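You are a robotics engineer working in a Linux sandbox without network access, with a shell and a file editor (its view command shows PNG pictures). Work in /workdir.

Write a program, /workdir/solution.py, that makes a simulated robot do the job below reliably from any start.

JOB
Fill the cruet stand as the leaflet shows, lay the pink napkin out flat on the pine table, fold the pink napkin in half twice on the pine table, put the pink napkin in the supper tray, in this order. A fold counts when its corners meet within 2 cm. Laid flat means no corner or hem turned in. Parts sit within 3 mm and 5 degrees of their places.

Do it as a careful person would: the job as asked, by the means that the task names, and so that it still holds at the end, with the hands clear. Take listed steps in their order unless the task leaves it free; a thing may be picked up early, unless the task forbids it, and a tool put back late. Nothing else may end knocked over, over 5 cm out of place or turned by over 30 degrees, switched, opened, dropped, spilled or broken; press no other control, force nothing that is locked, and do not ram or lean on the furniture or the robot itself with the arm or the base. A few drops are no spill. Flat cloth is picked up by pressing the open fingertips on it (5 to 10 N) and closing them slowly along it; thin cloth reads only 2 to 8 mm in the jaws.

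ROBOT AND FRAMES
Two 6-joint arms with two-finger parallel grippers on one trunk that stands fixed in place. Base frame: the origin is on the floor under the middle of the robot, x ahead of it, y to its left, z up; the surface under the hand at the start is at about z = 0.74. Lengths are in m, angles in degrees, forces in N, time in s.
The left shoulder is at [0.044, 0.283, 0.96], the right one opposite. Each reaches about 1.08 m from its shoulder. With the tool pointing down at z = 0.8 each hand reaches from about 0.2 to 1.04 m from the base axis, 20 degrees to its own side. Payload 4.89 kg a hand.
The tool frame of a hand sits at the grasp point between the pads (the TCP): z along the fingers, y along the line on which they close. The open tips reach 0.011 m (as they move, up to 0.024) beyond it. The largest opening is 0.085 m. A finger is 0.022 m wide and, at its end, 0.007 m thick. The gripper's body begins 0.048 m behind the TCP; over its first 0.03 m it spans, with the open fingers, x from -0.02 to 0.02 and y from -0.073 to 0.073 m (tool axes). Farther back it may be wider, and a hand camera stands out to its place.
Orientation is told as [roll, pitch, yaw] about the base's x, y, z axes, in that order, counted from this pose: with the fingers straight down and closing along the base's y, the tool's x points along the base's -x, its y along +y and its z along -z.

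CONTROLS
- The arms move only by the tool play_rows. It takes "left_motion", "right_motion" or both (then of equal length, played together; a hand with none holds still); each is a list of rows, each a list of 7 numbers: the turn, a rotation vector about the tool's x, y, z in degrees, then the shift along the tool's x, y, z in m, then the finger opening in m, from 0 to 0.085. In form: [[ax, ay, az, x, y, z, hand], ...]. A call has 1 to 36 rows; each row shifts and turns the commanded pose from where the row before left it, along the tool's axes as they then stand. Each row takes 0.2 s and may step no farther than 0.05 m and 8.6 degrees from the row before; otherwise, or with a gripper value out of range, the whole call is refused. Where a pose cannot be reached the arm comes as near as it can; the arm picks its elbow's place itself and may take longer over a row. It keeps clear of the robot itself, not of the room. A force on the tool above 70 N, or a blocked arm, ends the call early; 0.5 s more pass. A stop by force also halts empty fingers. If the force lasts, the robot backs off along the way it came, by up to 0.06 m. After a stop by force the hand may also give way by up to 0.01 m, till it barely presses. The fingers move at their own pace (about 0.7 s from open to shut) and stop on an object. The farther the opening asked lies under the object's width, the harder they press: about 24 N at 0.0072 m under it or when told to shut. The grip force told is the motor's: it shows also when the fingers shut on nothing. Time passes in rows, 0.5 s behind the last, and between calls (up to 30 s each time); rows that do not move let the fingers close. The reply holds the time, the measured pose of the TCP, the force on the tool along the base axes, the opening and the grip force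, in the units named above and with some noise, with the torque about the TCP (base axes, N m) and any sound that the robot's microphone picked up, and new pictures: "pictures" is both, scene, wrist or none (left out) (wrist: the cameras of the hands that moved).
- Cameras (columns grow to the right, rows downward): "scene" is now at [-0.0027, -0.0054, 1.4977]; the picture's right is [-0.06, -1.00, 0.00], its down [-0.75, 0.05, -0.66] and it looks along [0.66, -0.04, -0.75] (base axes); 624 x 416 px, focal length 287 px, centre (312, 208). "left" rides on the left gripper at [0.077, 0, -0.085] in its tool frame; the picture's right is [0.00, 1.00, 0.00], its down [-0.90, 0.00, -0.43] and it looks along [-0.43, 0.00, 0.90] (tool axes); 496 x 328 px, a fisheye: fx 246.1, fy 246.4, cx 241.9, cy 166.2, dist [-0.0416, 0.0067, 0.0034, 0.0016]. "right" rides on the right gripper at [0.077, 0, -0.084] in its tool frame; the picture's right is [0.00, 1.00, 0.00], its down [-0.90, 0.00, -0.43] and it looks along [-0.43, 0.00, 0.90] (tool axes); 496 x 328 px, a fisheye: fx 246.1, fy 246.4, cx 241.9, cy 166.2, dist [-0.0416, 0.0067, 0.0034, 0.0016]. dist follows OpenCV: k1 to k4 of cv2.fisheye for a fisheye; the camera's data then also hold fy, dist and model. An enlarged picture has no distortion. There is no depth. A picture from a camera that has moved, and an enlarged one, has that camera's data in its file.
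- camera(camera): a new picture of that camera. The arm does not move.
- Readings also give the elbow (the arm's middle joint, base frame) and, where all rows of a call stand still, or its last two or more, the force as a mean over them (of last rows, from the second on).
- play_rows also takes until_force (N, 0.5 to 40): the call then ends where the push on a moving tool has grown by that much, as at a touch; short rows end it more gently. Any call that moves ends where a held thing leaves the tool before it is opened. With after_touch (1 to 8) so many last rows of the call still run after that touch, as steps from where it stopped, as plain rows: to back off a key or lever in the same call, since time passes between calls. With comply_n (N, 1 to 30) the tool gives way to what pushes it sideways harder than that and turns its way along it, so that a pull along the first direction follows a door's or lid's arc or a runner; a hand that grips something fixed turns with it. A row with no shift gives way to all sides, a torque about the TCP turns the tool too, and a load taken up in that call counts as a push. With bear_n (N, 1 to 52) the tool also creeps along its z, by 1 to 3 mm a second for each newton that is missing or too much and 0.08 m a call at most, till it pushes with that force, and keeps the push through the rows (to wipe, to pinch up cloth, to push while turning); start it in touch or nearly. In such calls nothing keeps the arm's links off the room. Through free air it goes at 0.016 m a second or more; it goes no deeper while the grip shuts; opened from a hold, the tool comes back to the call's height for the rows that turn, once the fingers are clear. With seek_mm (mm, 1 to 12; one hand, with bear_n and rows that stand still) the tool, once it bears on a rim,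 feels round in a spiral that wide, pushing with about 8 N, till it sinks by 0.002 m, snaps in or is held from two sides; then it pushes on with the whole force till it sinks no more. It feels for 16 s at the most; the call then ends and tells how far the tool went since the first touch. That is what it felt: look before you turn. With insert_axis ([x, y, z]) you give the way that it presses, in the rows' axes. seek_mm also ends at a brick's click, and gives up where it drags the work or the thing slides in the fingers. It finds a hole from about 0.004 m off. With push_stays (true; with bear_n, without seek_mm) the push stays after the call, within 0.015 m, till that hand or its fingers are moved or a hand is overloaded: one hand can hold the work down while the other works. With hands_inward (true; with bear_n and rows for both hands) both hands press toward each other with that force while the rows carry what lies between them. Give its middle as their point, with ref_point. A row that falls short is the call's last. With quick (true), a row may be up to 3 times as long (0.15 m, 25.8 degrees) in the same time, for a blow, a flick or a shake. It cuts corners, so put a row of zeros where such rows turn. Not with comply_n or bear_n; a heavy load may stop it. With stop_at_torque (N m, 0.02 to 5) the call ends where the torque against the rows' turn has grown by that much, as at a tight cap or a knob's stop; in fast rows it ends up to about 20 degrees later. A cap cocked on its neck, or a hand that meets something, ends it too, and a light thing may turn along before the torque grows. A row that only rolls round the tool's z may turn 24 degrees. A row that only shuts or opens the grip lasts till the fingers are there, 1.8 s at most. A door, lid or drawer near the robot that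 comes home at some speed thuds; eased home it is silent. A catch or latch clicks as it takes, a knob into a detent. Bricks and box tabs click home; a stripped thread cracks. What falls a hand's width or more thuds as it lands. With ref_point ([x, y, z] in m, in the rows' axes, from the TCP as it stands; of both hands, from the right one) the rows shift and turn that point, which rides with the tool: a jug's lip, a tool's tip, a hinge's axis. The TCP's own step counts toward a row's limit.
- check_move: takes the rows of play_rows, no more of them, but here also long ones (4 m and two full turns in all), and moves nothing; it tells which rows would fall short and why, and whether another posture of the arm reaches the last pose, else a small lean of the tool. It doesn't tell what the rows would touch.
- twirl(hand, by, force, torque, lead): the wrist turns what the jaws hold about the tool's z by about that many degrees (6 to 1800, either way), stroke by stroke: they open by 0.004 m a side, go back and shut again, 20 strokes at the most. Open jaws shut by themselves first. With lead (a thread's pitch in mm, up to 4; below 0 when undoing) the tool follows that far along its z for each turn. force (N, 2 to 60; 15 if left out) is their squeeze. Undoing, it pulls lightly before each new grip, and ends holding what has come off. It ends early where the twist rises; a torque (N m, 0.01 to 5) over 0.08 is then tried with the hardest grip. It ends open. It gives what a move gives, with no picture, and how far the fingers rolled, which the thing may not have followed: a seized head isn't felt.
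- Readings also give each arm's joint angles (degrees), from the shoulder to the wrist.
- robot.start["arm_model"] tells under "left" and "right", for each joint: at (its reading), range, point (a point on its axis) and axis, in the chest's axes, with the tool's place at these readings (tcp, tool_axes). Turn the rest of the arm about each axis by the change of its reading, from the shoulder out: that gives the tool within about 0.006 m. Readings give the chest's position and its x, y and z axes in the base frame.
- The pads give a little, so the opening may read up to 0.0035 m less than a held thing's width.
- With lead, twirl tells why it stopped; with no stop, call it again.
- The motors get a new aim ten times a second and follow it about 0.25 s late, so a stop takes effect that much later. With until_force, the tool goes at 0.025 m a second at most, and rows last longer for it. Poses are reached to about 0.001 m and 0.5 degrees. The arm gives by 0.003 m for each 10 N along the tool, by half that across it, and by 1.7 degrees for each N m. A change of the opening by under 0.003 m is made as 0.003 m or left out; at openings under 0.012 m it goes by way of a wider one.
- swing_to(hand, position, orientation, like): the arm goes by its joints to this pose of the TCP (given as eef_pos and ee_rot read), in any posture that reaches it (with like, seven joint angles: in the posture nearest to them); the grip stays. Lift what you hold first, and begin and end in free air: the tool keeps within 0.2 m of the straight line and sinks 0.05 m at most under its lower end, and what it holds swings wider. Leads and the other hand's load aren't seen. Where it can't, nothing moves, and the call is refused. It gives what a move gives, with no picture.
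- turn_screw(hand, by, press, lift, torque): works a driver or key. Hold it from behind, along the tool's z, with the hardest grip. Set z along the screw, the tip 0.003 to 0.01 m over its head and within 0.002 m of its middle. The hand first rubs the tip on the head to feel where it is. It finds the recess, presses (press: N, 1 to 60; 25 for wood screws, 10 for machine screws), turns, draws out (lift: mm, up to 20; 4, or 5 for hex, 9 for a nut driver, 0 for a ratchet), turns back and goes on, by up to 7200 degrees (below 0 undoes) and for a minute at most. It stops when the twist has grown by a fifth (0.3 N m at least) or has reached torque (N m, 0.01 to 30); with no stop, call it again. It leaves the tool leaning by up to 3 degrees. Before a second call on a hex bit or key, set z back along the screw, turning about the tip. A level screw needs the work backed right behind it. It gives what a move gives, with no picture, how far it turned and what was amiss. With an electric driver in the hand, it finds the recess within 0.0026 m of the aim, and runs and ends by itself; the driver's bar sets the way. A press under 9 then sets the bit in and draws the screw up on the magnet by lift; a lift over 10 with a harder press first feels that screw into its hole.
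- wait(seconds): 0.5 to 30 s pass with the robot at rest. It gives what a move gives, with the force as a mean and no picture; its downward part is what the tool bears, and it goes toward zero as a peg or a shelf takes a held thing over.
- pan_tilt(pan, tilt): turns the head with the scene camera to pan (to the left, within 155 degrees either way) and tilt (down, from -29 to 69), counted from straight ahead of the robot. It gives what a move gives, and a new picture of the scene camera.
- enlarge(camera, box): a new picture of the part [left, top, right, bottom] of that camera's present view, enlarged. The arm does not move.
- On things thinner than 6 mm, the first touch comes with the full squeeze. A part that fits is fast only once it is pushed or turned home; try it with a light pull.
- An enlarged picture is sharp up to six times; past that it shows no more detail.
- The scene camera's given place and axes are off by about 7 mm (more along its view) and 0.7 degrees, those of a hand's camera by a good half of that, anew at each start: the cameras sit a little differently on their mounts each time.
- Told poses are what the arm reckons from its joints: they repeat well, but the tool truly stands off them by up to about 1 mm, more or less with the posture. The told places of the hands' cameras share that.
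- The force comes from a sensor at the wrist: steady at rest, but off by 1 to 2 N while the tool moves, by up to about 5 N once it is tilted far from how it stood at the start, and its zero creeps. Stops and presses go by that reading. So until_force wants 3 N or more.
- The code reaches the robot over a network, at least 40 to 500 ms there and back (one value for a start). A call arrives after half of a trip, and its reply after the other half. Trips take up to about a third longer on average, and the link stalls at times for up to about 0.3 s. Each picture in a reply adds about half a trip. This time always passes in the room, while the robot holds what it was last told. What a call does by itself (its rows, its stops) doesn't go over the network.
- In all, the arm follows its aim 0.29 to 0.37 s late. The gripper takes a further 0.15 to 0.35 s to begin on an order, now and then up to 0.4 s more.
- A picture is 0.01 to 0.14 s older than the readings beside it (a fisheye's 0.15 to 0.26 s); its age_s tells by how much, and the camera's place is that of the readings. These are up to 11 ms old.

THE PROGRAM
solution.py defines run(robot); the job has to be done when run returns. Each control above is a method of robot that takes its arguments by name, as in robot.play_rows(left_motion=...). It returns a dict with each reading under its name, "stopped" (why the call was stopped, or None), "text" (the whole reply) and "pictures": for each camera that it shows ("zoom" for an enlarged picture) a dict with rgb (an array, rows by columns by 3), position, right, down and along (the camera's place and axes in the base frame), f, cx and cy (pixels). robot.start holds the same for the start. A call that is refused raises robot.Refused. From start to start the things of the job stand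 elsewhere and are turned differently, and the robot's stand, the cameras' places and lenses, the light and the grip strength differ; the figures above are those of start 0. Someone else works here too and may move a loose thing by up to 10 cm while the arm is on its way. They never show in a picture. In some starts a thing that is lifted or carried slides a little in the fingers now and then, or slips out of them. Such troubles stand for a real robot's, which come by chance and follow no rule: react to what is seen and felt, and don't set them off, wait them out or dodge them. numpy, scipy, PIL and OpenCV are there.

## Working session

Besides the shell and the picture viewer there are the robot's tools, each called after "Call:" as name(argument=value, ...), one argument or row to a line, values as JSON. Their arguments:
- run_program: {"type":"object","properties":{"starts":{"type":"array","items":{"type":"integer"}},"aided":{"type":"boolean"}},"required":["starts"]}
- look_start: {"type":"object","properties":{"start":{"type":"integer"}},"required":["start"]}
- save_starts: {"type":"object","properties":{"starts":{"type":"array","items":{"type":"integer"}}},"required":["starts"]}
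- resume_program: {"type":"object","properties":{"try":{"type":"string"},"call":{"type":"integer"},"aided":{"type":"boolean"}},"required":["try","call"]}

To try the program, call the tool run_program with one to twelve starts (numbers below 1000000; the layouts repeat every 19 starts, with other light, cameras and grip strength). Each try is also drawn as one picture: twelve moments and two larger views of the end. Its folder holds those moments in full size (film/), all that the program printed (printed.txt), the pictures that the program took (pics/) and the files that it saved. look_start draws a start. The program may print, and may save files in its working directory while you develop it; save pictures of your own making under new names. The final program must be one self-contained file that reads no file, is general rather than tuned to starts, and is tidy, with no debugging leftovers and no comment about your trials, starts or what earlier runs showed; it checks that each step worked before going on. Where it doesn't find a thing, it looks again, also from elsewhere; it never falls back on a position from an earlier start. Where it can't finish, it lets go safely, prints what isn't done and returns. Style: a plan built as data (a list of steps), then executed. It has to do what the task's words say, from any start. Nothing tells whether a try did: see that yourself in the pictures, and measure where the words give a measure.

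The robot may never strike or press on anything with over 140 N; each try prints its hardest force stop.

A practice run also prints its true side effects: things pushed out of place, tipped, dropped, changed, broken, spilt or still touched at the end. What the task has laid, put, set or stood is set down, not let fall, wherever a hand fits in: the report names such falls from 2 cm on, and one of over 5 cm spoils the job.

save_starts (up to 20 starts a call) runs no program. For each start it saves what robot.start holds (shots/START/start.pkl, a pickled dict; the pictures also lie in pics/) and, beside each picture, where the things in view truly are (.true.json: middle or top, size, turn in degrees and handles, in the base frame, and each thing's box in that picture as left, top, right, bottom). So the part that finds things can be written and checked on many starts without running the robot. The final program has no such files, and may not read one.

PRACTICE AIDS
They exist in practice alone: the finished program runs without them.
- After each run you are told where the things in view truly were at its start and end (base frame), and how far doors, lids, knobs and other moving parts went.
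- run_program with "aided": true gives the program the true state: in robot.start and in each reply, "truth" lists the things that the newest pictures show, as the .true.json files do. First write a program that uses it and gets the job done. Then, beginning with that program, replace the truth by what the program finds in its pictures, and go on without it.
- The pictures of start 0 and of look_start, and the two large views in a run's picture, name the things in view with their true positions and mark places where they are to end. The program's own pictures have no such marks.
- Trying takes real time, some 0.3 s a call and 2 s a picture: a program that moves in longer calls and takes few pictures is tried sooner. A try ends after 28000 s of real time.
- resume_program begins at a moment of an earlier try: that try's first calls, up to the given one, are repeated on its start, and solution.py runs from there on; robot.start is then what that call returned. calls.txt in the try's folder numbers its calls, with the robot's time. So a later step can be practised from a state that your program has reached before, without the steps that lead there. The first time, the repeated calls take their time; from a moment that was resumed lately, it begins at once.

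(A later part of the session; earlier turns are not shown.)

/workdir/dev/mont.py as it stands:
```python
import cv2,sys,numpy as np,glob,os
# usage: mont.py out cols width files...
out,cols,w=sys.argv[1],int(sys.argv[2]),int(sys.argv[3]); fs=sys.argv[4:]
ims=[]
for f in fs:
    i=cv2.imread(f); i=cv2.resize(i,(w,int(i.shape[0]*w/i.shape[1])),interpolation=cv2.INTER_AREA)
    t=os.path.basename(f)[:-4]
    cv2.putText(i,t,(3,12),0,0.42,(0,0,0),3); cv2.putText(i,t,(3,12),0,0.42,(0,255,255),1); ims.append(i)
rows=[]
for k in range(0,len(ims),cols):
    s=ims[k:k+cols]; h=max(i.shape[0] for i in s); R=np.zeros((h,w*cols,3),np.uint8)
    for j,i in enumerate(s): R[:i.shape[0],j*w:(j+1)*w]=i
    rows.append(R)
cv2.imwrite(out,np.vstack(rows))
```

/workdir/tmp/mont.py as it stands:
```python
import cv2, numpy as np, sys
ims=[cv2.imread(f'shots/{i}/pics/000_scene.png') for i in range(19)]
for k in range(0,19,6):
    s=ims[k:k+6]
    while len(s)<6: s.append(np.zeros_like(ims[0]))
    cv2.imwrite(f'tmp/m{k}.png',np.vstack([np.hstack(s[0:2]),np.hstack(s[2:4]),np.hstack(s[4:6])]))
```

```bash
cd /workdir; for s in 6 25 44 63 82 101; do echo "== $s"; grep -v "CLOTH\|END\|cwd\|bed" runs/008_start$s/log.txt | cut -c1-200; grep bear_n -A1 runs/008_start$s/moves.txt | cut -c1-200; done; head -1 runs/008_start6/log.txt; python3 dev/mont.py tmp/a.png 4 470 runs/008_start6/k*.jpg runs/008_start44/k*.jpg runs/008_start63/film/11*
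```

```text
== 6
[0 0s sim0] {'across': True, 'opening': 0.024, 'inset': 0.013}
[31 121s sim54] pinch [('left', 0.0, 26.3, array([0.4366, 0.0664, 0.7647]))]
[32 124s sim55]   held [('left', 0.0, 26.2, array([-0.1,  0.8, -0.7]))]
[32 124s sim55] PRINT spread: the left hand does not hold the napkin
31 t53.9 play_rows left_motion=9 bear_n=7 L [0.4366, 0.0664, 0.7647] [0.0, -0.3, -32.5] F[-0.1, 1.0, 8.4] w0.0 g26.3 
32 t54.8 play_rows left_motion=1 L [0.4362, 0.0667, 0.7743] [0.0, -0.2, -32.5] F[-0.1, 0.8, -0.7] w0.0 g26.2 
== 25
[0 0s sim0] {'across': True, 'opening': 0.016, 'inset': 0.01}
[31 128s sim55] pinch [('left', 0.0, 22.8, array([0.4297, 0.0685, 0.7649]))]
[32 132s sim56]   held [('left', 0.0, 22.9, array([ 0.2, -0.5, -0.3]))]
[32 132s sim56] PRINT spread: the left hand does not hold the napkin
31 t54.8 play_rows left_motion=9 bear_n=7 L [0.4297, 0.0685, 0.7649] [0.0, -0.2, -25.0] F[-3.3, -0.5, 14.2] w0.0 g22.8 
32 t55.7 play_rows left_motion=1 L [0.4289, 0.0685, 0.774] [0.1, 0.0, -25.0] F[0.2, -0.5, -0.3] w0.0 g22.9 
== 44
[0 0s sim0] {'across': False, 'opening': 0.024, 'inset': 0.017}
[31 128s sim56] pinch [('left', 0.0016, 34.2, array([0.4356, 0.0682, 0.7655]))]
[32 132s sim57]   held [('left', 0.0016, 33.2, array([ 0.2,  0.4, -0.2]))]
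[37 182s sim69] pinch [('right', 0.0, 23.4, array([ 0.5206, -0.0632,  0.7658]))]
[38 186s sim70]   held [('right', 0.0, 23.7, array([ 0.1, -0.3,  0. ]))]
[38 186s sim70] PRINT spread: the right hand does not hold the napkin
31 t56.3 play_rows left_motion=9 bear_n=7 L [0.4356, 0.0682, 0.7655] [0.2, 0.1, -115.0] F[1.6, 0.5, 4.6] w0.0016 g34.2 
32 t57.2 play_rows left_motion=1 L [0.4343, 0.0677, 0.7751] [0.1, 0.1, -115.0] F[0.2, 0.4, -0.2] w0.0016 g33.2 
--
37 t68.9 play_rows right_motion=9 bear_n=7 R [0.5206, -0.0632, 0.7658] [0.0, -0.2, 1.5] F[0.3, 1.0, 6.4] w0.0 g23.4 
38 t69.9 play_rows right_motion=1 R [0.5202, -0.0634, 0.7744] [-0.1, -0.1, 1.5] F[0.1, -0.3, 0.0] w0.0 g23.7 
== 63
[0 0s sim0] {'across': False, 'opening': 0.016, 'inset': 0.013}
[31 134s sim67] pinch [('left', 0.0, 35.4, array([0.4333, 0.0676, 0.7654]))]
[32 138s sim68]   held [('left', 0.0, 34.9, array([ 0.6,  0.6, -0.3]))]
[32 138s sim68] PRINT spread: the left hand does not hold the napkin
31 t66.6 play_rows left_motion=9 bear_n=7 L [0.4333, 0.0676, 0.7654] [0.3, 0.0, -114.8] F[0.6, -0.8, 6.8] w0.0 g35.4 
32 t67.8 play_rows left_motion=1 L [0.4321, 0.0678, 0.7741] [0.3, 0.0, -114.8] F[0.6, 0.6, -0.3] w0.0 g34.9 
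== 82
[0 0s sim0] {'across': False, 'opening': 0.03, 'inset': 0.014}
[31 130s sim61] pinch [('left', 0.0021, 21.9, array([0.4349, 0.069 , 0.7649]))]
[32 135s sim62]   held [('left', 0.0021, 22.6, array([-0.1, -1.2, -0.3]))]
[37 212s sim79] pinch [('right', 0.0, 1.7, array([ 0.5238, -0.0661,  0.7654]))]
[38 217s sim80]   held [('right', 0.0, 0.1, array([ 0.4, -0.1,  0.4]))]
[38 217s sim80] PRINT spread: the right hand does not hold the napkin
31 t60.6 play_rows left_motion=9 bear_n=7 L [0.4349, 0.069, 0.7649] [0.2, 0.0, -115.2] F[1.5, -2.4, 6.9] w0.0021 g21.9 
32 t61.9 play_rows left_motion=1 L [0.4338, 0.0692, 0.7733] [0.1, 0.0, -115.2] F[-0.1, -1.2, -0.3] w0.0021 g22.6 
--
37 t78.9 play_rows right_motion=9 bear_n=7 R [0.5238, -0.0661, 0.7654] [0.0, 0.0, 1.5] F[0.9, -1.2, 7.1] w0.0 g1.7 
38 t80.0 play_rows right_motion=1 R [0.5234, -0.0664, 0.775] [-0.1, 0.2, 1.5] F[0.4, -0.1, 0.4] w0.0 g0.1 
== 101
[0 0s sim0] {'across': True, 'opening': 0.032, 'inset': 0.014}
[31 137s sim58] pinch [('left', 0.0, 11.6, array([0.4331, 0.0654, 0.7649]))]
[32 141s sim59]   held [('left', 0.0, 11.7, array([ 0. , -0.2, -0.4]))]
[32 141s sim59] PRINT spread: the left hand does not hold the napkin
31 t58.5 play_rows left_motion=9 bear_n=7 L [0.4331, 0.0654, 0.7649] [0.0, -0.1, -24.9] F[0.1, 0.9, 7.1] w0.0 g11.6 
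32 t59.4 play_rows left_motion=1 L [0.4329, 0.0666, 0.7746] [0.0, 0.0, -24.9] F[0.0, -0.2, -0.4] w0.0 g11.7 
[0 0s sim0] cwd /workdir/runs/008_start6
```

View /workdir/tmp/a.png

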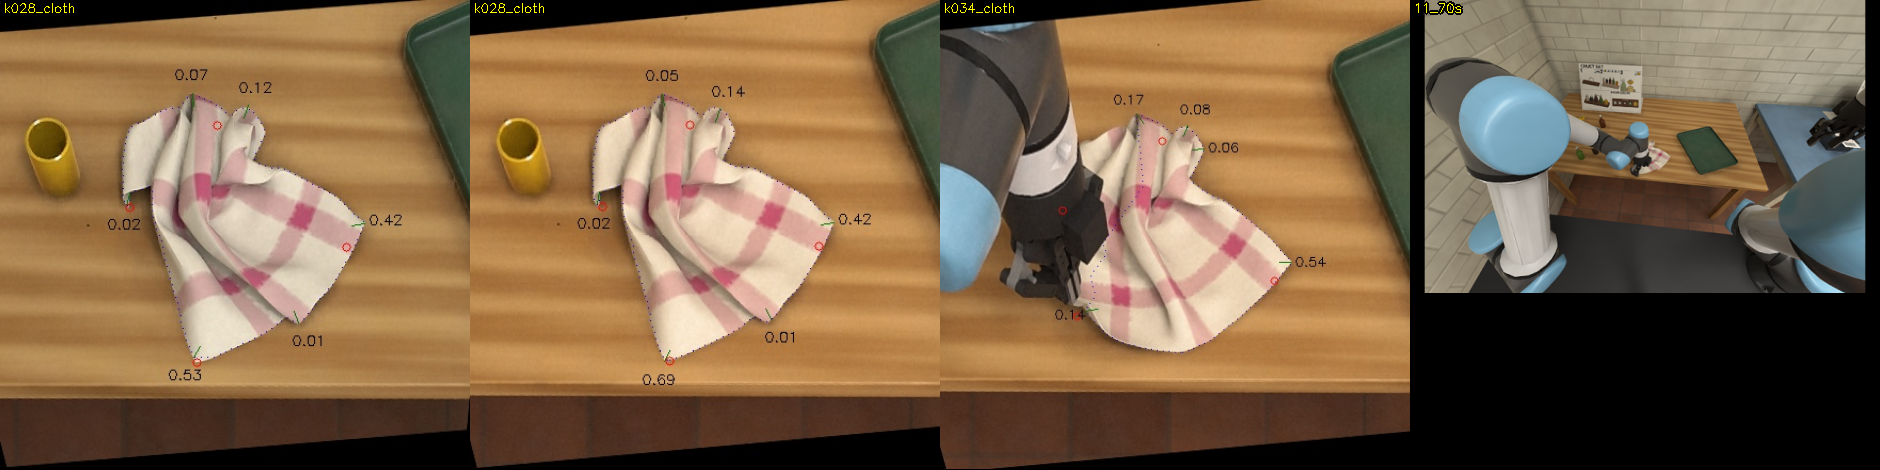

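```bash
cd /workdir; ls dev runs | head -80; wc -l dev/p*.py; cat dev/p1_views.py dev/p3_robot.py
```

```text
dev:
dbg.py
dv.py
e1.py
e2.py
e3.py
e4.py
mk.sh
mont.py
p1_views.py
p2_calib.py
p3_robot.py
p4_find.py
p5_scene.py
p6_cruet.py
p7_cloth.py
p8_napkin.py
p9_plan.py
x1.py
xlib.py

runs:
002_start0
003_start0
004_start0
004_start1
004_start10
004_start11
004_start2
004_start3
004_start4
004_start5
004_start6
004_start7
004_start8
004_start9
005_start12
005_start14
005_start17
005_start18
005_start2
005_start3
006_start1
006_start10
006_start16
006_start6
006_start7
006_start8
007_start0
007_start1
007_start6
008_start101
008_start25
008_start44
008_start6
008_start63
008_start82
  153 dev/p1_views.py
   86 dev/p2_calib.py
  169 dev/p3_robot.py
  355 dev/p4_find.py
  201 dev/p5_scene.py
  168 dev/p6_cruet.py
   70 dev/p7_cloth.py
  220 dev/p8_napkin.py
   24 dev/p9_plan.py
 1446 total
"""Fill the cruet stand, then spread the napkin, fold it twice and put it in the tray.

The job is the list PLAN at the end of this file. Lengths are in m, angles in degrees and
forces in N, all in the robot's base frame unless a name says otherwise.
"""
import itertools
from collections import namedtuple

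import cv2
import numpy as np
from scipy import ndimage
from scipy.optimize import least_squares, minimize
from scipy.spatial.transform import Rotation

TABLE_Z = 0.74
HANDS = ("left", "right")
SIDE = {"left": 1, "right": -1}


# ---------------------------------------------------------------- geometry

def unit(vector):
    vector = np.asarray(vector, float)
    return vector / max(np.linalg.norm(vector), 1e-12)


def distance(a, b):
    return float(np.linalg.norm(np.subtract(a, b)))


def heading(vector):
    return float(np.degrees(np.arctan2(vector[1], vector[0])))


def direction(angle):
    return np.array([np.cos(np.radians(angle)), np.sin(np.radians(angle))])


def left_of(vector):
    return np.array([-vector[1], vector[0]])


def wrap(angle, period=360.0):
    return (angle + period / 2) % period - period / 2


def at_height(xy, height):
    """The point (or points) at this height over the table."""
    xy = np.asarray(xy, float)[..., :2]
    return np.concatenate([xy, np.broadcast_to(TABLE_Z + np.asarray(height), xy.shape[:-1])[..., None]], -1)


def turn_about(axis, angle):
    return Rotation.from_rotvec(unit(axis) * angle, degrees=True).as_matrix()


def tool_axes(yaw=0.0, pitch=0.0, roll=0.0):
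    """The tool's axes as columns; all zero is fingers down, closing along y."""
    return Rotation.from_euler("xyz", [roll, pitch, yaw], degrees=True).as_matrix() @ np.diag([-1.0, 1.0, -1.0])


def disc(radius):
    size = 2 * max(int(round(radius)), 0) + 1
    return cv2.getStructuringElement(cv2.MORPH_ELLIPSE, (size, size))


def morph(mask, operation, radius):
    return cv2.morphologyEx(mask.astype(np.uint8), operation, disc(radius)) > 0


def sample(image, pixels, outside=0):
    """The image's values at pixels (column, row) of any shape."""
    pixels = np.asarray(pixels, np.float32)
    flat = pixels.reshape(-1, 2)
    padded = np.concatenate([flat, np.zeros((-len(flat) % 1024, 2), np.float32)]).reshape(-1, 1024, 2)
    values = cv2.remap(image, padded, None, cv2.INTER_LINEAR, borderValue=(outside,) * 4)
    return values.reshape(-1, *image.shape[2:])[:len(flat)].reshape(*pixels.shape[:-1], *image.shape[2:])


class Grid:
    """A map of a part of the table: rows go along x, columns along y."""

    def __init__(self, low, high, cell):
        self.low, self.cell = np.asarray(low, float), cell
        self.shape = tuple(np.ceil((np.asarray(high) - self.low) / cell).astype(int))
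        self.xy = self.low + np.moveaxis(np.indices(self.shape), 0, -1) * cell

    @classmethod
    def around(cls, centre, reach, cell):
        return cls(np.subtract(centre[:2], reach), np.add(centre[:2], reach), cell)

    def pixels(self, xy):
        return ((np.asarray(xy)[..., :2] - self.low) / self.cell)[..., ::-1]

    def places(self, pixels):
        return self.low + np.asarray(pixels, float)[..., ::-1] * self.cell

    def polygon(self, corners):
        mask = np.zeros(self.shape, np.uint8)
        cv2.fillPoly(mask, [np.round(self.pixels(corners) * 16).astype(np.int32)], 1, shift=4)
        return mask > 0


class View:
    """A picture with its camera; error is the mount's (rotation vector, shift) in the camera's axes."""

    def __init__(self, picture, error=np.zeros(6)):
        self.picture = picture
        self.rgb = np.asarray(picture["rgb"], np.float32)
        told = Rotation.from_matrix(np.column_stack([picture[k] for k in ("right", "down", "along")])).as_matrix()
        self.axes = told @ Rotation.from_rotvec(error[:3]).as_matrix()
        self.position = np.asarray(picture["position"], float) + told @ error[3:]
        self.focal = np.array([picture["f"], picture.get("fy") or picture["f"]], float)
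        self.centre = np.array([picture["cx"], picture["cy"]], float) - 0.5
        self.fisheye = picture["dist"] if picture.get("model") == "fisheye" else None
        self.size = np.array(self.rgb.shape[1::-1])

    def _bend(self, angle):
        return angle * (1 + sum(k * angle ** (2 * i + 2) for i, k in enumerate(self.fisheye)))

    def project(self, points):
        local = (np.asarray(points, float) - self.position) @ self.axes
        if self.fisheye is None:
            return self.centre + self.focal * local[..., :2] / np.maximum(local[..., 2:], 1e-4)
        aside = np.maximum(np.linalg.norm(local[..., :2], axis=-1, keepdims=True), 1e-9)
        angle = np.arctan2(aside, local[..., 2:])
        return self.centre + self.focal * local[..., :2] / aside * self._bend(angle)

    def rays(self, pixels):
        flat = (np.asarray(pixels, float) - self.centre) / self.focal
        if self.fisheye is not None:
            bent = np.maximum(np.linalg.norm(flat, axis=-1, keepdims=True), 1e-9)
            angles = np.linspace(0, 1.5, 600)
            flat = flat / bent * np.tan(np.interp(bent, self._bend(angles), angles))
        return np.concatenate([flat, np.ones_like(flat[..., :1])], -1) @ self.axes.T

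    def on_level(self, pixels, height=0.0):
        """Where the pixels' rays meet the level at this height over the table."""
        rays = self.rays(pixels)
        reach = (TABLE_Z + height - self.position[2]) / np.minimum(rays[..., 2:], -1e-3)
        return (self.position + rays * reach)[..., :2]

    def shows(self, points, margin=2):
        pixels = self.project(points)
        inside = np.all((pixels >= margin) & (pixels <= self.size - 1 - margin), -1)
        if self.fisheye is not None:
            inside &= np.linalg.norm((pixels - self.centre) / self.focal, axis=-1) < 0.95
        return inside

    def from_above(self, grid, height=0.0, image=None):
        """The picture laid onto the grid, and which cells it covers."""
        points = at_height(grid.xy, height)
        return sample(self.rgb if image is None else image, self.project(points)), self.shows(points)


# ---------------------------------------------------------------- the robot

class Trouble(Exception):
    """A step did not go as meant; the caller looks again and tries anew."""


Pose = namedtuple("Pose", "position axes opening", defaults=(None, None, None))

ROW_TIME, ROWS_PER_CALL, ROW_SHIFT, ROW_TURN = 0.2, 36, 0.048, 8.3
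WIDE_OPEN = 0.085
CAMERA_IN_TOOL = np.array([0.077, 0.0, -0.085])
ARM_LENGTH, WRIST_LENGTH, WRIST_AHEAD, WRIST_ASIDE = 0.817, 0.242, 0.1, 0.133


def fingertip(opening):
    """How far the fingertips reach beyond the TCP."""
    return float(np.interp(opening, [0.0, 0.02, 0.04, 0.06, 0.085], [0.0245, 0.024, 0.022, 0.0185, 0.011]))


def reach_to_spare(hand, position, axes=None):
    """How much farther out the arm could bring this pose; below zero it is out of reach."""
    fingers = np.array([0.0, 0.0, -1.0]) if axes is None else axes[:, 2]
    wrist = np.asarray(position) - (WRIST_LENGTH - 0.1) * fingers - [0.06, 0.42 * SIDE[hand], 0.96]
    out = np.sqrt(max(wrist[:2] @ wrist[:2] - WRIST_ASIDE ** 2, 0.0))
    lean = np.arcsin(np.clip(fingers[:2] @ unit(wrist[:2]), -1, 1))
    out -= WRIST_AHEAD * np.cos(lean) + 0.1 * np.sin(lean)
    up = wrist[2] + 0.1 * np.cos(lean) - WRIST_AHEAD * np.sin(lean)
    return ARM_LENGTH - float(np.hypot(out, up))


class Rig:
    """The arms and cameras, with poses in the base frame and pictures that know their mount errors."""

    def __init__(self, robot):
        self.robot = robot
        self.reading = robot.start
        self.errors = {camera: np.zeros(6) for camera in HANDS + ("scene",)}
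        self.aim = {hand: self.pose(hand) for hand in HANDS}
        self.lens = dict(robot.start["pictures"])

    def pose(self, hand):
        roll, pitch, yaw = self.reading[f"{hand}_ee_rot"]
        return Pose(np.array(self.reading[f"{hand}_eef_pos"], float), tool_axes(yaw, pitch, roll),
                    min(self.width(hand), WIDE_OPEN))

    def width(self, hand):
        return float(self.reading[f"{hand}_gripper_width"])

    def squeeze(self, hand):
        return float(self.reading[f"{hand}_grip_force"])

    def force(self, hand):
        return np.array(self.reading.get(f"{hand}_mean force") or self.reading[f"{hand}_contact_force"], float)

    def arm_solids(self, hand):
        """The arm's links as convex sets of points."""
        model = self.robot.start["arm_model"][hand]
        turn, shift, joints = np.eye(3), np.array(self.reading["chest position"], float), []
        for point, axis, at, now in zip(model["point"], model["axis"], model["at"], self.reading[f"{hand}_joint angles"]):
            joints.append(shift + turn @ point)
            swing = turn_about(axis, now - at)
            shift, turn = joints[-1] - turn @ swing @ point, turn @ swing
        pose = self.pose(hand)
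        chain = [joints[3], joints[4], joints[5], pose.position - WRIST_LENGTH * pose.axes[:, 2], pose.position - 0.15 * pose.axes[:, 2]]
        ball = np.array([unit(way) for way in itertools.product((-1, 0, 1), repeat=3) if any(way)]) * 0.07
        return [np.vstack([a + ball, b + ball]) for a, b in zip(chain, chain[1:])]

    def move(self, paths, speed=0.24, rest=0, **options):
        """Lead each hand through its list of poses (a field left None stays), all hands in step.

        rest adds so many still rows. Returns why the move was stopped, or None.
        """
        aims = {hand: self.aim[hand] for hand in paths}
        steps = []
        for targets in zip(*paths.values()):
            ends = {hand: Pose(*(old if new is None else new for old, new in zip(aims[hand], target)))
                    for hand, target in zip(paths, targets)}
            turns = {hand: Rotation.from_matrix(aims[hand].axes.T @ ends[hand].axes).as_rotvec() for hand in paths}
            count = int(np.ceil(max(
                max(distance(aims[hand].position, ends[hand].position) / min(speed * ROW_TIME, ROW_SHIFT),
                    np.degrees(np.linalg.norm(turns[hand])) / ROW_TURN, 1) for hand in paths) - 1e-6))
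            for part in np.arange(1, count + 1) / count:
                steps.append({hand: Pose(aims[hand].position + part * (ends[hand].position - aims[hand].position),
                                         aims[hand].axes @ Rotation.from_rotvec(part * turns[hand]).as_matrix(),
                                         ends[hand].opening) for hand in paths})
            aims = ends
        steps += [aims] * rest
        for first in range(0, len(steps), ROWS_PER_CALL):
            stopped = self._play(steps[first:first + ROWS_PER_CALL], options)
            if stopped:
                return stopped
        return None

    def _play(self, steps, options):
        motions = {}
        for hand in steps[0]:
            rows = motions[f"{hand}_motion"] = []
            for step in steps:
                before, after = self.aim[hand], step[hand]
                turn = Rotation.from_matrix(before.axes.T @ after.axes).as_rotvec(degrees=True)
                shift = before.axes.T @ (after.position - before.position)
                rows.append([round(float(value), 6) for value in (*turn, *shift, after.opening)])
                self.aim[hand] = after
        self.reading = self.robot.play_rows(**motions, **options)
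        stopped = self.reading["stopped"]
        for hand in steps[0]:
            short = distance(self.pose(hand).position, self.aim[hand].position) > 0.012
            if short and not stopped and "bear_n" not in options:
                stopped = f"the {hand} hand fell short"
        for hand in steps[0]:
            if stopped or "bear_n" in options:
                self.aim[hand] = self.pose(hand)._replace(opening=self.aim[hand].opening)
        return stopped

    def go(self, paths, **options):
        """A move that has to reach its end."""
        stopped = self.move(paths, **options)
        if stopped:
            raise Trouble(stopped)

    def settle(self, hands, rest=1):
        """Take out what is left between the aimed and the measured poses of hands in free air."""
        goals = {hand: self.aim[hand] for hand in hands}
        for hand in hands:
            self.aim[hand] = self.pose(hand)._replace(opening=goals[hand].opening)
        self.go({hand: [goal] for hand, goal in goals.items()}, rest=rest)

    def grip(self, openings, **options):
        return self.move({hand: [Pose(opening=opening)] for hand, opening in openings.items()}, **options)

    def wait(self, seconds):
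        self.reading = self.robot.wait(seconds=seconds)

    def turn_head(self, pan, tilt):
        self.reading = self.robot.pan_tilt(pan=pan, tilt=tilt)
        self.lens["scene"] = self.reading["pictures"]["scene"]

    def picture(self, camera):
        self.lens[camera] = self.robot.camera(camera=camera)["pictures"][camera]
        return View(self.lens[camera], self.errors[camera])

    def camera_now(self, camera):
        """The camera as it stands now, for aiming; its picture is an old one."""
        lens = dict(self.lens[camera])
        if camera in HANDS:
            start = self.robot.start
            roll, pitch, yaw = start[f"{camera}_ee_rot"]
            pose, lens = self.pose(camera), dict(start["pictures"][camera])
            turn = pose.axes @ tool_axes(yaw, pitch, roll).T
            lens["position"] = pose.position + turn @ np.subtract(lens["position"], start[f"{camera}_eef_pos"])
            lens.update({key: turn @ np.asarray(lens[key]) for key in ("right", "down", "along")})
        return View(lens, self.errors[camera])

    def close_up(self, camera, points):
        """An enlarged picture that holds these points."""
        view = self.camera_now(camera)
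        pixels = view.project(np.reshape(points, (-1, 3)))
        low = np.clip(np.floor(pixels.min(0)) - 2, 0, view.size - 24)
        high = np.clip(np.ceil(pixels.max(0)) + 2, low + 24, view.size)
        reply = self.robot.enlarge(camera=camera, box=[int(value) for value in (*low, *high)])
        return View(reply["pictures"]["zoom"], self.errors[camera])


def box_around(centre, reach, height=0.0):
    """The corners of an upright box on the table."""
    corners = np.asarray(centre)[:2] + np.array([[1, 1], [1, -1], [-1, -1], [-1, 1]]) * reach
    return np.vstack([at_height(corners, 0.0), at_height(corners, height)])
```

```bash
cd /workdir; cat dev/p4_find.py
```

```text
# ---------------------------------------------------------------- what the things look like

# Tints: log colours less those of the pine table.
PALETTE = {
    "wood": [(0.0, 0.0, 0.0), (-0.25, 0.07, -0.02), (0.2, -0.05, 0.06), (-0.4, -0.01, -0.08)],
    "walnut": [(-0.45, 0.09, 0.07), (-0.7, 0.13, 0.07), (-1.05, 0.13, 0.01), (-0.35, 0.0, 0.14)],
    "white": [(0.48, -0.22, 0.39), (0.1, -0.19, 0.35), (0.55, -0.27, 0.5), (-0.25, -0.16, 0.3)],
    "pink": [(0.2, -0.02, 0.48), (-0.15, 0.08, 0.48), (-0.4, 0.42, 0.75)],
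    "black": [(-1.03, -0.07, 0.19), (-1.4, -0.12, 0.25), (-0.8, -0.05, 0.13)],
    "brown": [(-1.0, 0.33, -0.2), (-0.75, 0.27, -0.15), (-1.3, 0.4, -0.1)],
    "green": [(-0.18, -0.46, -0.56), (-0.43, -0.36, -0.59), (-0.2, -0.3, -0.35)],
    "yellow": [(0.08, -0.02, -1.0), (0.12, -0.05, -0.65), (-0.5, 0.04, -0.95), (-0.94, 0.08, -0.7), (0.0, 0.02, -0.42)],
    "tray": [(-0.46, -0.52, 0.22), (-0.9, -0.5, 0.22), (-0.3, -0.42, 0.3)],
}
TINT_SPREAD = np.array([0.25, 0.06, 0.09], np.float32)

# profile: (radius, height) up the side; rims: (radius, height, degrees seen on either side of the front);
# tips: how high over the part's foot the fingertips take it; held: its width there.
Shape = namedtuple("Shape", "profile rims tips held")
SHAKER = Shape([(0.016, 0.0), (0.016, 0.048), (0.0135, 0.054), (0.0124, 0.067)],
               [(0.016, 0.0, 75), (0.0135, 0.0536, 70), (0.0124, 0.061, 180)], 0.026, 0.032)
BOTTLE = Shape([(0.018, 0.0), (0.018, 0.049), (0.0095, 0.068), (0.0092, 0.098)],
               [(0.018, 0.0, 75), (0.018, 0.049, 110), (0.0095, 0.080, 60), (0.0092, 0.090, 180)], 0.066, 0.019)
POT = Shape([(0.02, 0.0), (0.02, 0.0415)], [(0.02, 0.0, 70), (0.02, 0.0415, 180), (0.017, 0.0415, 180)], 0.018, 0.04)
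LID = Shape([(0.021, 0.006), (0.021, 0.009), (0.007, 0.012), (0.007, 0.026)],
            [(0.021, 0.008, 180), (0.007, 0.024, 180)], 0.0135, 0.014)

# hole: along the stand from its middle, left to right with the handle at the back, as on the leaflet;
# seat: the height of the part's foot there.
Part = namedtuple("Part", "shape colour hole seat")
STAND_TOP, HOLE_FLOOR = 0.02, 0.008
PARTS = {
    "salt pot": Part(SHAKER, "white", -0.098, HOLE_FLOOR),
    "pepper pot": Part(SHAKER, "black", -0.053, HOLE_FLOOR),
    "vinegar bottle": Part(BOTTLE, "brown", -0.005, HOLE_FLOOR),
    "oil bottle": Part(BOTTLE, "green", 0.045, HOLE_FLOOR),
    "mustard pot": Part(POT, "yellow", 0.096, HOLE_FLOOR),
    "mustard lid": Part(LID, "yellow", 0.096, HOLE_FLOOR + 0.036),
}
STAND_HALF, HOLE_ROW, HOLE_PLAY = np.array([0.123, 0.034]), -0.0035, 0.001
HANDLE_ROW, HANDLE_HALF, HANDLE_TOP = 0.027, 0.031, 0.078
TABLE_HALF = np.array([0.34, 0.64])
TRAY_HALF, TRAY_FLOOR, TRAY_RIM = np.array([0.15, 0.12]), 0.004, 0.018
LEAFLET_HALF, LEAFLET_TOP, LEAFLET_LEAN = 0.21, 0.27, 0.35


class Frame(namedtuple("Frame", "centre yaw")):
    """A place and a turn on the table."""

    def to_base(self, local):
        along = direction(self.yaw)
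        return self.centre + np.asarray(local) @ np.array([along, left_of(along)])

    def to_local(self, xy):
        along = direction(self.yaw)
        return (np.asarray(xy)[..., :2] - self.centre) @ np.column_stack([along, left_of(along)])

    def corners(self, half):
        return self.to_base(np.array([[1, 1], [-1, 1], [-1, -1], [1, -1]]) * half)


def colour_shares(view, wood=None):
    """For each colour of the palette, how surely each pixel has it."""
    colours = log_colours(cv2.GaussianBlur(view.rgb, (0, 0), 0.8))
    tint = (colours - (wood_colour(colours[::5, ::5]) if wood is None else wood)) / TINT_SPREAD
    misfit = {name: np.min([np.sum((tint - np.float32(entry / TINT_SPREAD)) ** 2, -1) for entry in entries], 0)
              for name, entries in PALETTE.items()}
    least = np.min(list(misfit.values()), 0)
    weights = {name: np.exp((least - value) / 2) for name, value in misfit.items()}
    total = sum(weights.values())
    return {name: weight / total for name, weight in weights.items()}


class Sight:
    """Several pictures of the table, sorted by colour."""

    def __init__(self, views, wood=None):
        self.views = views
        self.shares = [colour_shares(view, wood) for view in views]

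    def map(self, grid, colours, height=0.0):
        total, count = np.zeros(grid.shape, np.float32), np.zeros(grid.shape, np.float32)
        for view, shares in zip(self.views, self.shares):
            share, seen = view.from_above(grid, height, sum(shares[colour] for colour in colours))
            total += share * seen
            count += seen
        return total / np.maximum(count, 1)


# ---------------------------------------------------------------- finding the things

def find_table(view):
    """The frame of the pine table's top, or None. Its near edge merges with the apron, so the far one counts."""
    grid = Grid((0.2, -1.0), (1.5, 1.0), 0.005)
    rgb, seen = view.from_above(grid)
    colours = log_colours(rgb)
    middle = seen & (np.abs(grid.xy - [0.75, 0.0]) < [0.25, 0.5]).all(-1)
    wood = morph(seen & is_wood(colours - wood_colour(colours[middle])), cv2.MORPH_CLOSE, 2)
    labels, count = ndimage.label(morph(wood, cv2.MORPH_OPEN, 7))
    sizes = np.bincount(labels.ravel(), minlength=count + 1)[1:] * grid.cell ** 2
    if sizes.sum() < 0.3:
        return None
    top = np.isin(labels, 1 + np.flatnonzero(sizes > 0.03))
    centre, size, angle = cv2.minAreaRect(grid.xy[top].astype(np.float32))
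    yaw = wrap(angle + (90 if size[0] > size[1] else 0), 180)
    return Frame(np.array(centre) + direction(yaw) * (min(size) / 2 - TABLE_HALF[0] - 0.01), yaw)


def match_boxes(grid, boxes, yaws):
    """The frame in which boxes, each (map, weight, low corner, high corner), have the highest weighted mean."""
    reach = int(max(np.linalg.norm(np.abs([low, high]).max(0)) for _, _, low, high in boxes) / grid.cell) + 1
    offsets = (np.moveaxis(np.indices((2 * reach + 1,) * 2), 0, -1) - reach) * grid.cell
    best = (-np.inf, None)
    for yaw in yaws:
        local = Frame(np.zeros(2), yaw).to_local(offsets)
        score = 0
        for share, weight, low, high in boxes:
            kernel = np.all((local >= low) & (local <= high), -1).astype(np.float32)
            score = score + weight * cv2.filter2D(share, -1, kernel / kernel.sum(), borderType=cv2.BORDER_CONSTANT)
        cell = np.unravel_index(np.argmax(score), grid.shape)
        if score[cell] > best[0]:
            best = (float(score[cell]), Frame(grid.xy[cell], float(yaw)))
    return best


def match_rectangle(grid, share, half, border):
    """The rectangle that is filled with this colour and has none of it in a border round it."""
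    ratio = np.prod(half) / (np.prod(half + border) - np.prod(half))
    boxes = [(share, 1 + ratio, -half, half), (share, -1 - ratio, -half - border, half + border)]
    return match_boxes(grid, boxes, np.arange(0, 180, 3))


def find_tray(sight, grid):
    score, frame = match_rectangle(grid, sight.map(grid, ["tray"], 0.01), TRAY_HALF, 0.03)
    return frame if score > 0.3 else None


def find_leaflet(sight, grid):
    """The frame of the leaflet's foot, with its second axis pointing behind it."""
    paper, wood = sight.map(grid, ["white"]), sight.map(grid, ["wood"])
    boxes = [(paper, 1.0, (-LEAFLET_HALF, 0.0), (LEAFLET_HALF, 0.025)),
             (wood, 0.5, (-LEAFLET_HALF, -0.02), (LEAFLET_HALF, 0.0))]
    score, frame = match_boxes(grid, boxes, np.arange(-130, -49, 2))
    return frame if score > 0.95 else None


def part_probes(shape):
    """Points on a part's coloured side and points just off it: (towards the camera, sideways, up)."""
    (radius, low), (_, high) = shape.profile[:2]

    def arc(size, height, angles):
        return [(*(size * direction(angle)), height) for angle in angles]

    front, all_round = np.linspace(-60, 60, 5), np.arange(0, 360, 30)
    if shape is LID:
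        return np.array(arc(0.017, high, all_round)), np.array(arc(0.026, high, all_round))
    levels = np.linspace(low + 0.003, high - 0.003, 5)
    on = [point for level in levels for point in arc(radius - 0.001, level, front)]
    off = arc(radius + 0.005, low, front) + [point for level in levels for point in arc(radius + 0.005, level, (-90, 90))]
    if shape is POT:
        on, off = on + arc(radius - 0.002, high, all_round), off + arc(radius + 0.005, high, front + 180)
    return np.array(on), np.array(off)


def facing(view, centres, offsets):
    """Offsets (towards the camera, sideways, up) from each of these places on the table, as points."""
    towards = view.position[:2] - centres
    towards = (towards / np.linalg.norm(towards, axis=-1, keepdims=True))[:, None]
    xy = centres[:, None] + offsets[:, :1] * towards + offsets[:, 1:2] * towards[..., ::-1] * [-1, 1]
    return at_height(xy, offsets[:, 2])


def find_part(sight, name, places):
    """The one of these places where the part stands on the table, or None."""
    part = PARTS[name]
    on, off = part_probes(part.shape)
    best, found = 0.55, None
    for view, shares in zip(sight.views, sight.shares):
        share = shares[part.colour]
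        probe = facing(view, places, on[2:3])[:, 0]
        likely = places[view.shows(probe) & (sample(share, view.project(probe)) > 0.3)]
        if len(likely):
            score = (sample(share, view.project(facing(view, likely, on))).mean(1)
                     - sample(share, view.project(facing(view, likely, off)), 1).mean(1))
            if score.max() > best:
                near = np.linalg.norm(likely - likely[score.argmax()], axis=1) < 0.008
                best, found = score.max(), likely[near & (score > score.max() - 0.05)].mean(0)
    return found


def cloth_mask(sight, grid, height=0.0, allowed=True):
    """The patch of the map that the napkin covers: the pale one with the most pink in it."""
    pink = sight.map(grid, ["pink"], height)
    pale = allowed & (pink + sight.map(grid, ["white"], height) > 0.5)
    labels, count = ndimage.label(morph(pale, cv2.MORPH_CLOSE, 0.003 / grid.cell))
    amounts = ndimage.sum(pink, labels, np.arange(1, count + 1)) * grid.cell ** 2
    if not count or amounts.max() < 0.0005:
        return None
    return ndimage.binary_fill_holes(labels == 1 + amounts.argmax())


# ---------------------------------------------------------------- fitting outlines to edges

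def ring(centre, radius, angles):
    """Points of a level circle, and its tangents."""
    spokes = np.column_stack([direction(np.asarray(angles, float)).T, np.zeros(len(angles))])
    return centre + radius * spokes, np.cross([0, 0, 1], spokes)


def line(start, end, count):
    return np.linspace(start, end, count), np.tile(unit(np.subtract(end, start)), (count, 1))


def joined(pieces):
    return tuple(np.vstack(column) for column in zip(*pieces))


def part_outline(shape, foot, view, lean=np.eye(3), sunk=0.0):
    """The edges that the view shows of a part with its foot at this point, so far sunk into a hole."""
    eye = lean.T @ (view.position - foot)
    front = heading(eye)
    pieces = [ring([0, 0, height], radius, front + np.linspace(-half, half, 30, endpoint=half < 180))
              for radius, height, half in shape.rims]
    (radius, low), (_, high) = shape.profile[:2]
    if shape is not LID:
        aside = np.degrees(np.arccos(min(radius / np.linalg.norm(eye[:2]), 1.0)))
        for angle in (front - aside, front + aside):
            side = radius * direction(angle)
            pieces.append(line([*side, low + 0.004], [*side, high - 0.004], 12))
    points, tangents = joined(pieces)
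    shown = points[:, 2] >= sunk
    return foot + points[shown] @ lean.T, tangents[shown] @ lean.T


def part_solids(shape, foot, lean=np.eye(3)):
    """The part as convex sets of points, a little oversize."""
    rings = [ring([0, 0, height], radius + 0.002, np.arange(0, 360, 30))[0] for radius, height in shape.profile]
    return [foot + np.vstack(pair) @ lean.T for pair in zip(rings, rings[1:])]


def hole_of(stand, name):
    return stand.to_base([PARTS[name].hole, HOLE_ROW])


def stand_outline(stand):
    pieces = [ring(at_height(hole_of(stand, name), STAND_TOP), part.shape.profile[0][0] + HOLE_PLAY, np.arange(0, 360, 9))
              for name, part in PARTS.items() if part.shape is not LID]
    corners = at_height(stand.corners(STAND_HALF), STAND_TOP)
    pieces += [line(a + 0.06 * (b - a), b - 0.06 * (b - a), int(distance(a, b) / 0.008))
               for a, b in zip(corners, np.roll(corners, 1, 0))]
    return joined(pieces)


def covered_by(view, solids):
    """The pixels that these convex sets of points cover."""
    mask = np.zeros(view.rgb.shape[:2], np.uint8)
    for solid in solids:
        pixels = np.clip(view.project(solid), -5000, 5000).astype(np.float32)
        cv2.fillConvexPoly(mask, np.round(cv2.convexHull(pixels)).astype(np.int32), 1)
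    return mask.astype(np.float32)


class Edges:
    """The colour edges of a picture, without those that the given solids hide."""

    def __init__(self, view, solids=()):
        self.view = view
        colours = cv2.GaussianBlur(log_colours(view.rgb), (0, 0), 1.2)
        self.slopes = [np.ascontiguousarray(slope) for slope in np.gradient(colours, axis=(1, 0))]
        self.hidden = covered_by(view, solids)

    def across(self, points, tangents):
        """The outline's pixels, its normals in the picture, and which of them can be seen."""
        pixels = self.view.project(points)
        along = self.view.project(points + 1e-4 * tangents) - pixels
        normals = along[..., ::-1] * [1, -1] / np.maximum(np.linalg.norm(along, axis=-1, keepdims=True), 1e-9)
        return pixels, normals, self.view.shows(points, 5) & (sample(self.hidden, pixels) < 0.5)

    def strength(self, pixels, normals):
        return np.linalg.norm(sum(sample(slope, pixels) * normals[..., i:i + 1] for i, slope in enumerate(self.slopes)), axis=-1)

    def best_shift(self, outline, shifts):
        """The one of these shifts that lays the outline on the strongest edges."""
        points, tangents = outline
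        _, normals, seen = self.across(points, tangents)
        if not seen.any():
            return np.zeros(3)
        strength = self.strength(self.view.project(points[seen] + shifts[:, None]), normals[seen])
        return shifts[np.argmax(np.sqrt(np.minimum(strength, 0.08)).mean(1))]

    def fit(self, outline, start, freedom):
        """Draw outline(values) onto the nearest edges. Returns the values and the share that then lies on edges."""
        values = start = np.asarray(start, float)
        scale = self.view.focal[0] / distance(self.view.position, outline(start)[0].mean(0))
        for reach in (0.003, 0.002, 0.0012, 0.001):
            pixels, normals, seen = self.across(*outline(values))
            if seen.sum() < 20:
                return start, 0.0
            steps = np.arange(-1, 1.001, 0.05) * max(reach * scale, 2.5)
            strength = self.strength(pixels[:, None] + steps[:, None] * normals[:, None], normals[:, None])
            peak = strength.argmax(1)
            target = pixels + steps[peak, None] * normals
            weight = seen * (peak > 0) * (peak < len(steps) - 1) * np.clip(strength.max(1) / 0.04, 0, 1)
            noise = max(0.0003 * scale, 0.5)

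            def misfit(trial):
                off = np.sum((self.view.project(outline(trial)[0]) - target) * normals, 1) / noise
                return np.concatenate([weight * off / np.sqrt(1 + np.abs(off)), 2 * (trial - start) / freedom])

            values = least_squares(misfit, values, x_scale=freedom, max_nfev=8).x
        off = np.abs(np.sum((self.view.project(outline(values)[0]) - target) * normals, 1))
        return values, float(np.mean(((off < 2 * noise) & (weight > 0.3))[seen]))


def shifts_within(reach, step):
    offsets = Grid.around((0, 0), reach, step).xy.reshape(-1, 2)
    return np.column_stack([offsets, np.zeros(len(offsets))])


def fit_part(edges, shape, foot, reach, sunk=0.0):
    """The foot of an upright part within reach of this one, and the share of its outline that is seen."""

    def outline(xy):
        return part_outline(shape, np.append(xy, foot[2]), edges.view, sunk=sunk)

    start = foot[:2] + edges.best_shift(outline(foot[:2]), shifts_within(reach, 0.0007))[:2]
    xy, support = edges.fit(outline, start, np.full(2, 0.003))
    return np.append(xy, foot[2]), support


def fit_stand(edges, stand, reach):
    centre = stand.centre + edges.best_shift(stand_outline(stand), shifts_within(reach, 0.001))[:2]
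    values, support = edges.fit(lambda values: stand_outline(Frame(values[:2], values[2])),
                                [*centre, stand.yaw], np.array([0.004, 0.004, 3.0]))
    return Frame(values[:2], float(values[2])), support


def find_stand(sight, grid, allowed, contents):
    """The stand's frame, its way round told by the sizes of its holes; or None. contents(stand) is what stands in it."""
    share = sight.map(grid, ["walnut", "brown"], 0.015) * allowed
    for _ in range(3):
        _, rough = match_rectangle(grid, share, STAND_HALF, 0.015)
        corners = at_height(rough.corners(STAND_HALF + 0.01), STAND_TOP)
        view = max(sight.views, key=lambda view: view.shows(corners).sum())
        fits = []
        for turn in (0, 180):
            edges = Edges(view, contents(Frame(rough.centre, rough.yaw + turn)))
            fits += [fit_stand(edges, Frame(rough.centre, rough.yaw + turn + slant), 0.014) for slant in (-4, 0, 4)]
        stand, support = max(fits, key=lambda fit: fit[1])
        if support > 0.55:
            return stand
        share = share * ~grid.polygon(rough.corners(STAND_HALF * 0.7))
    return None
```

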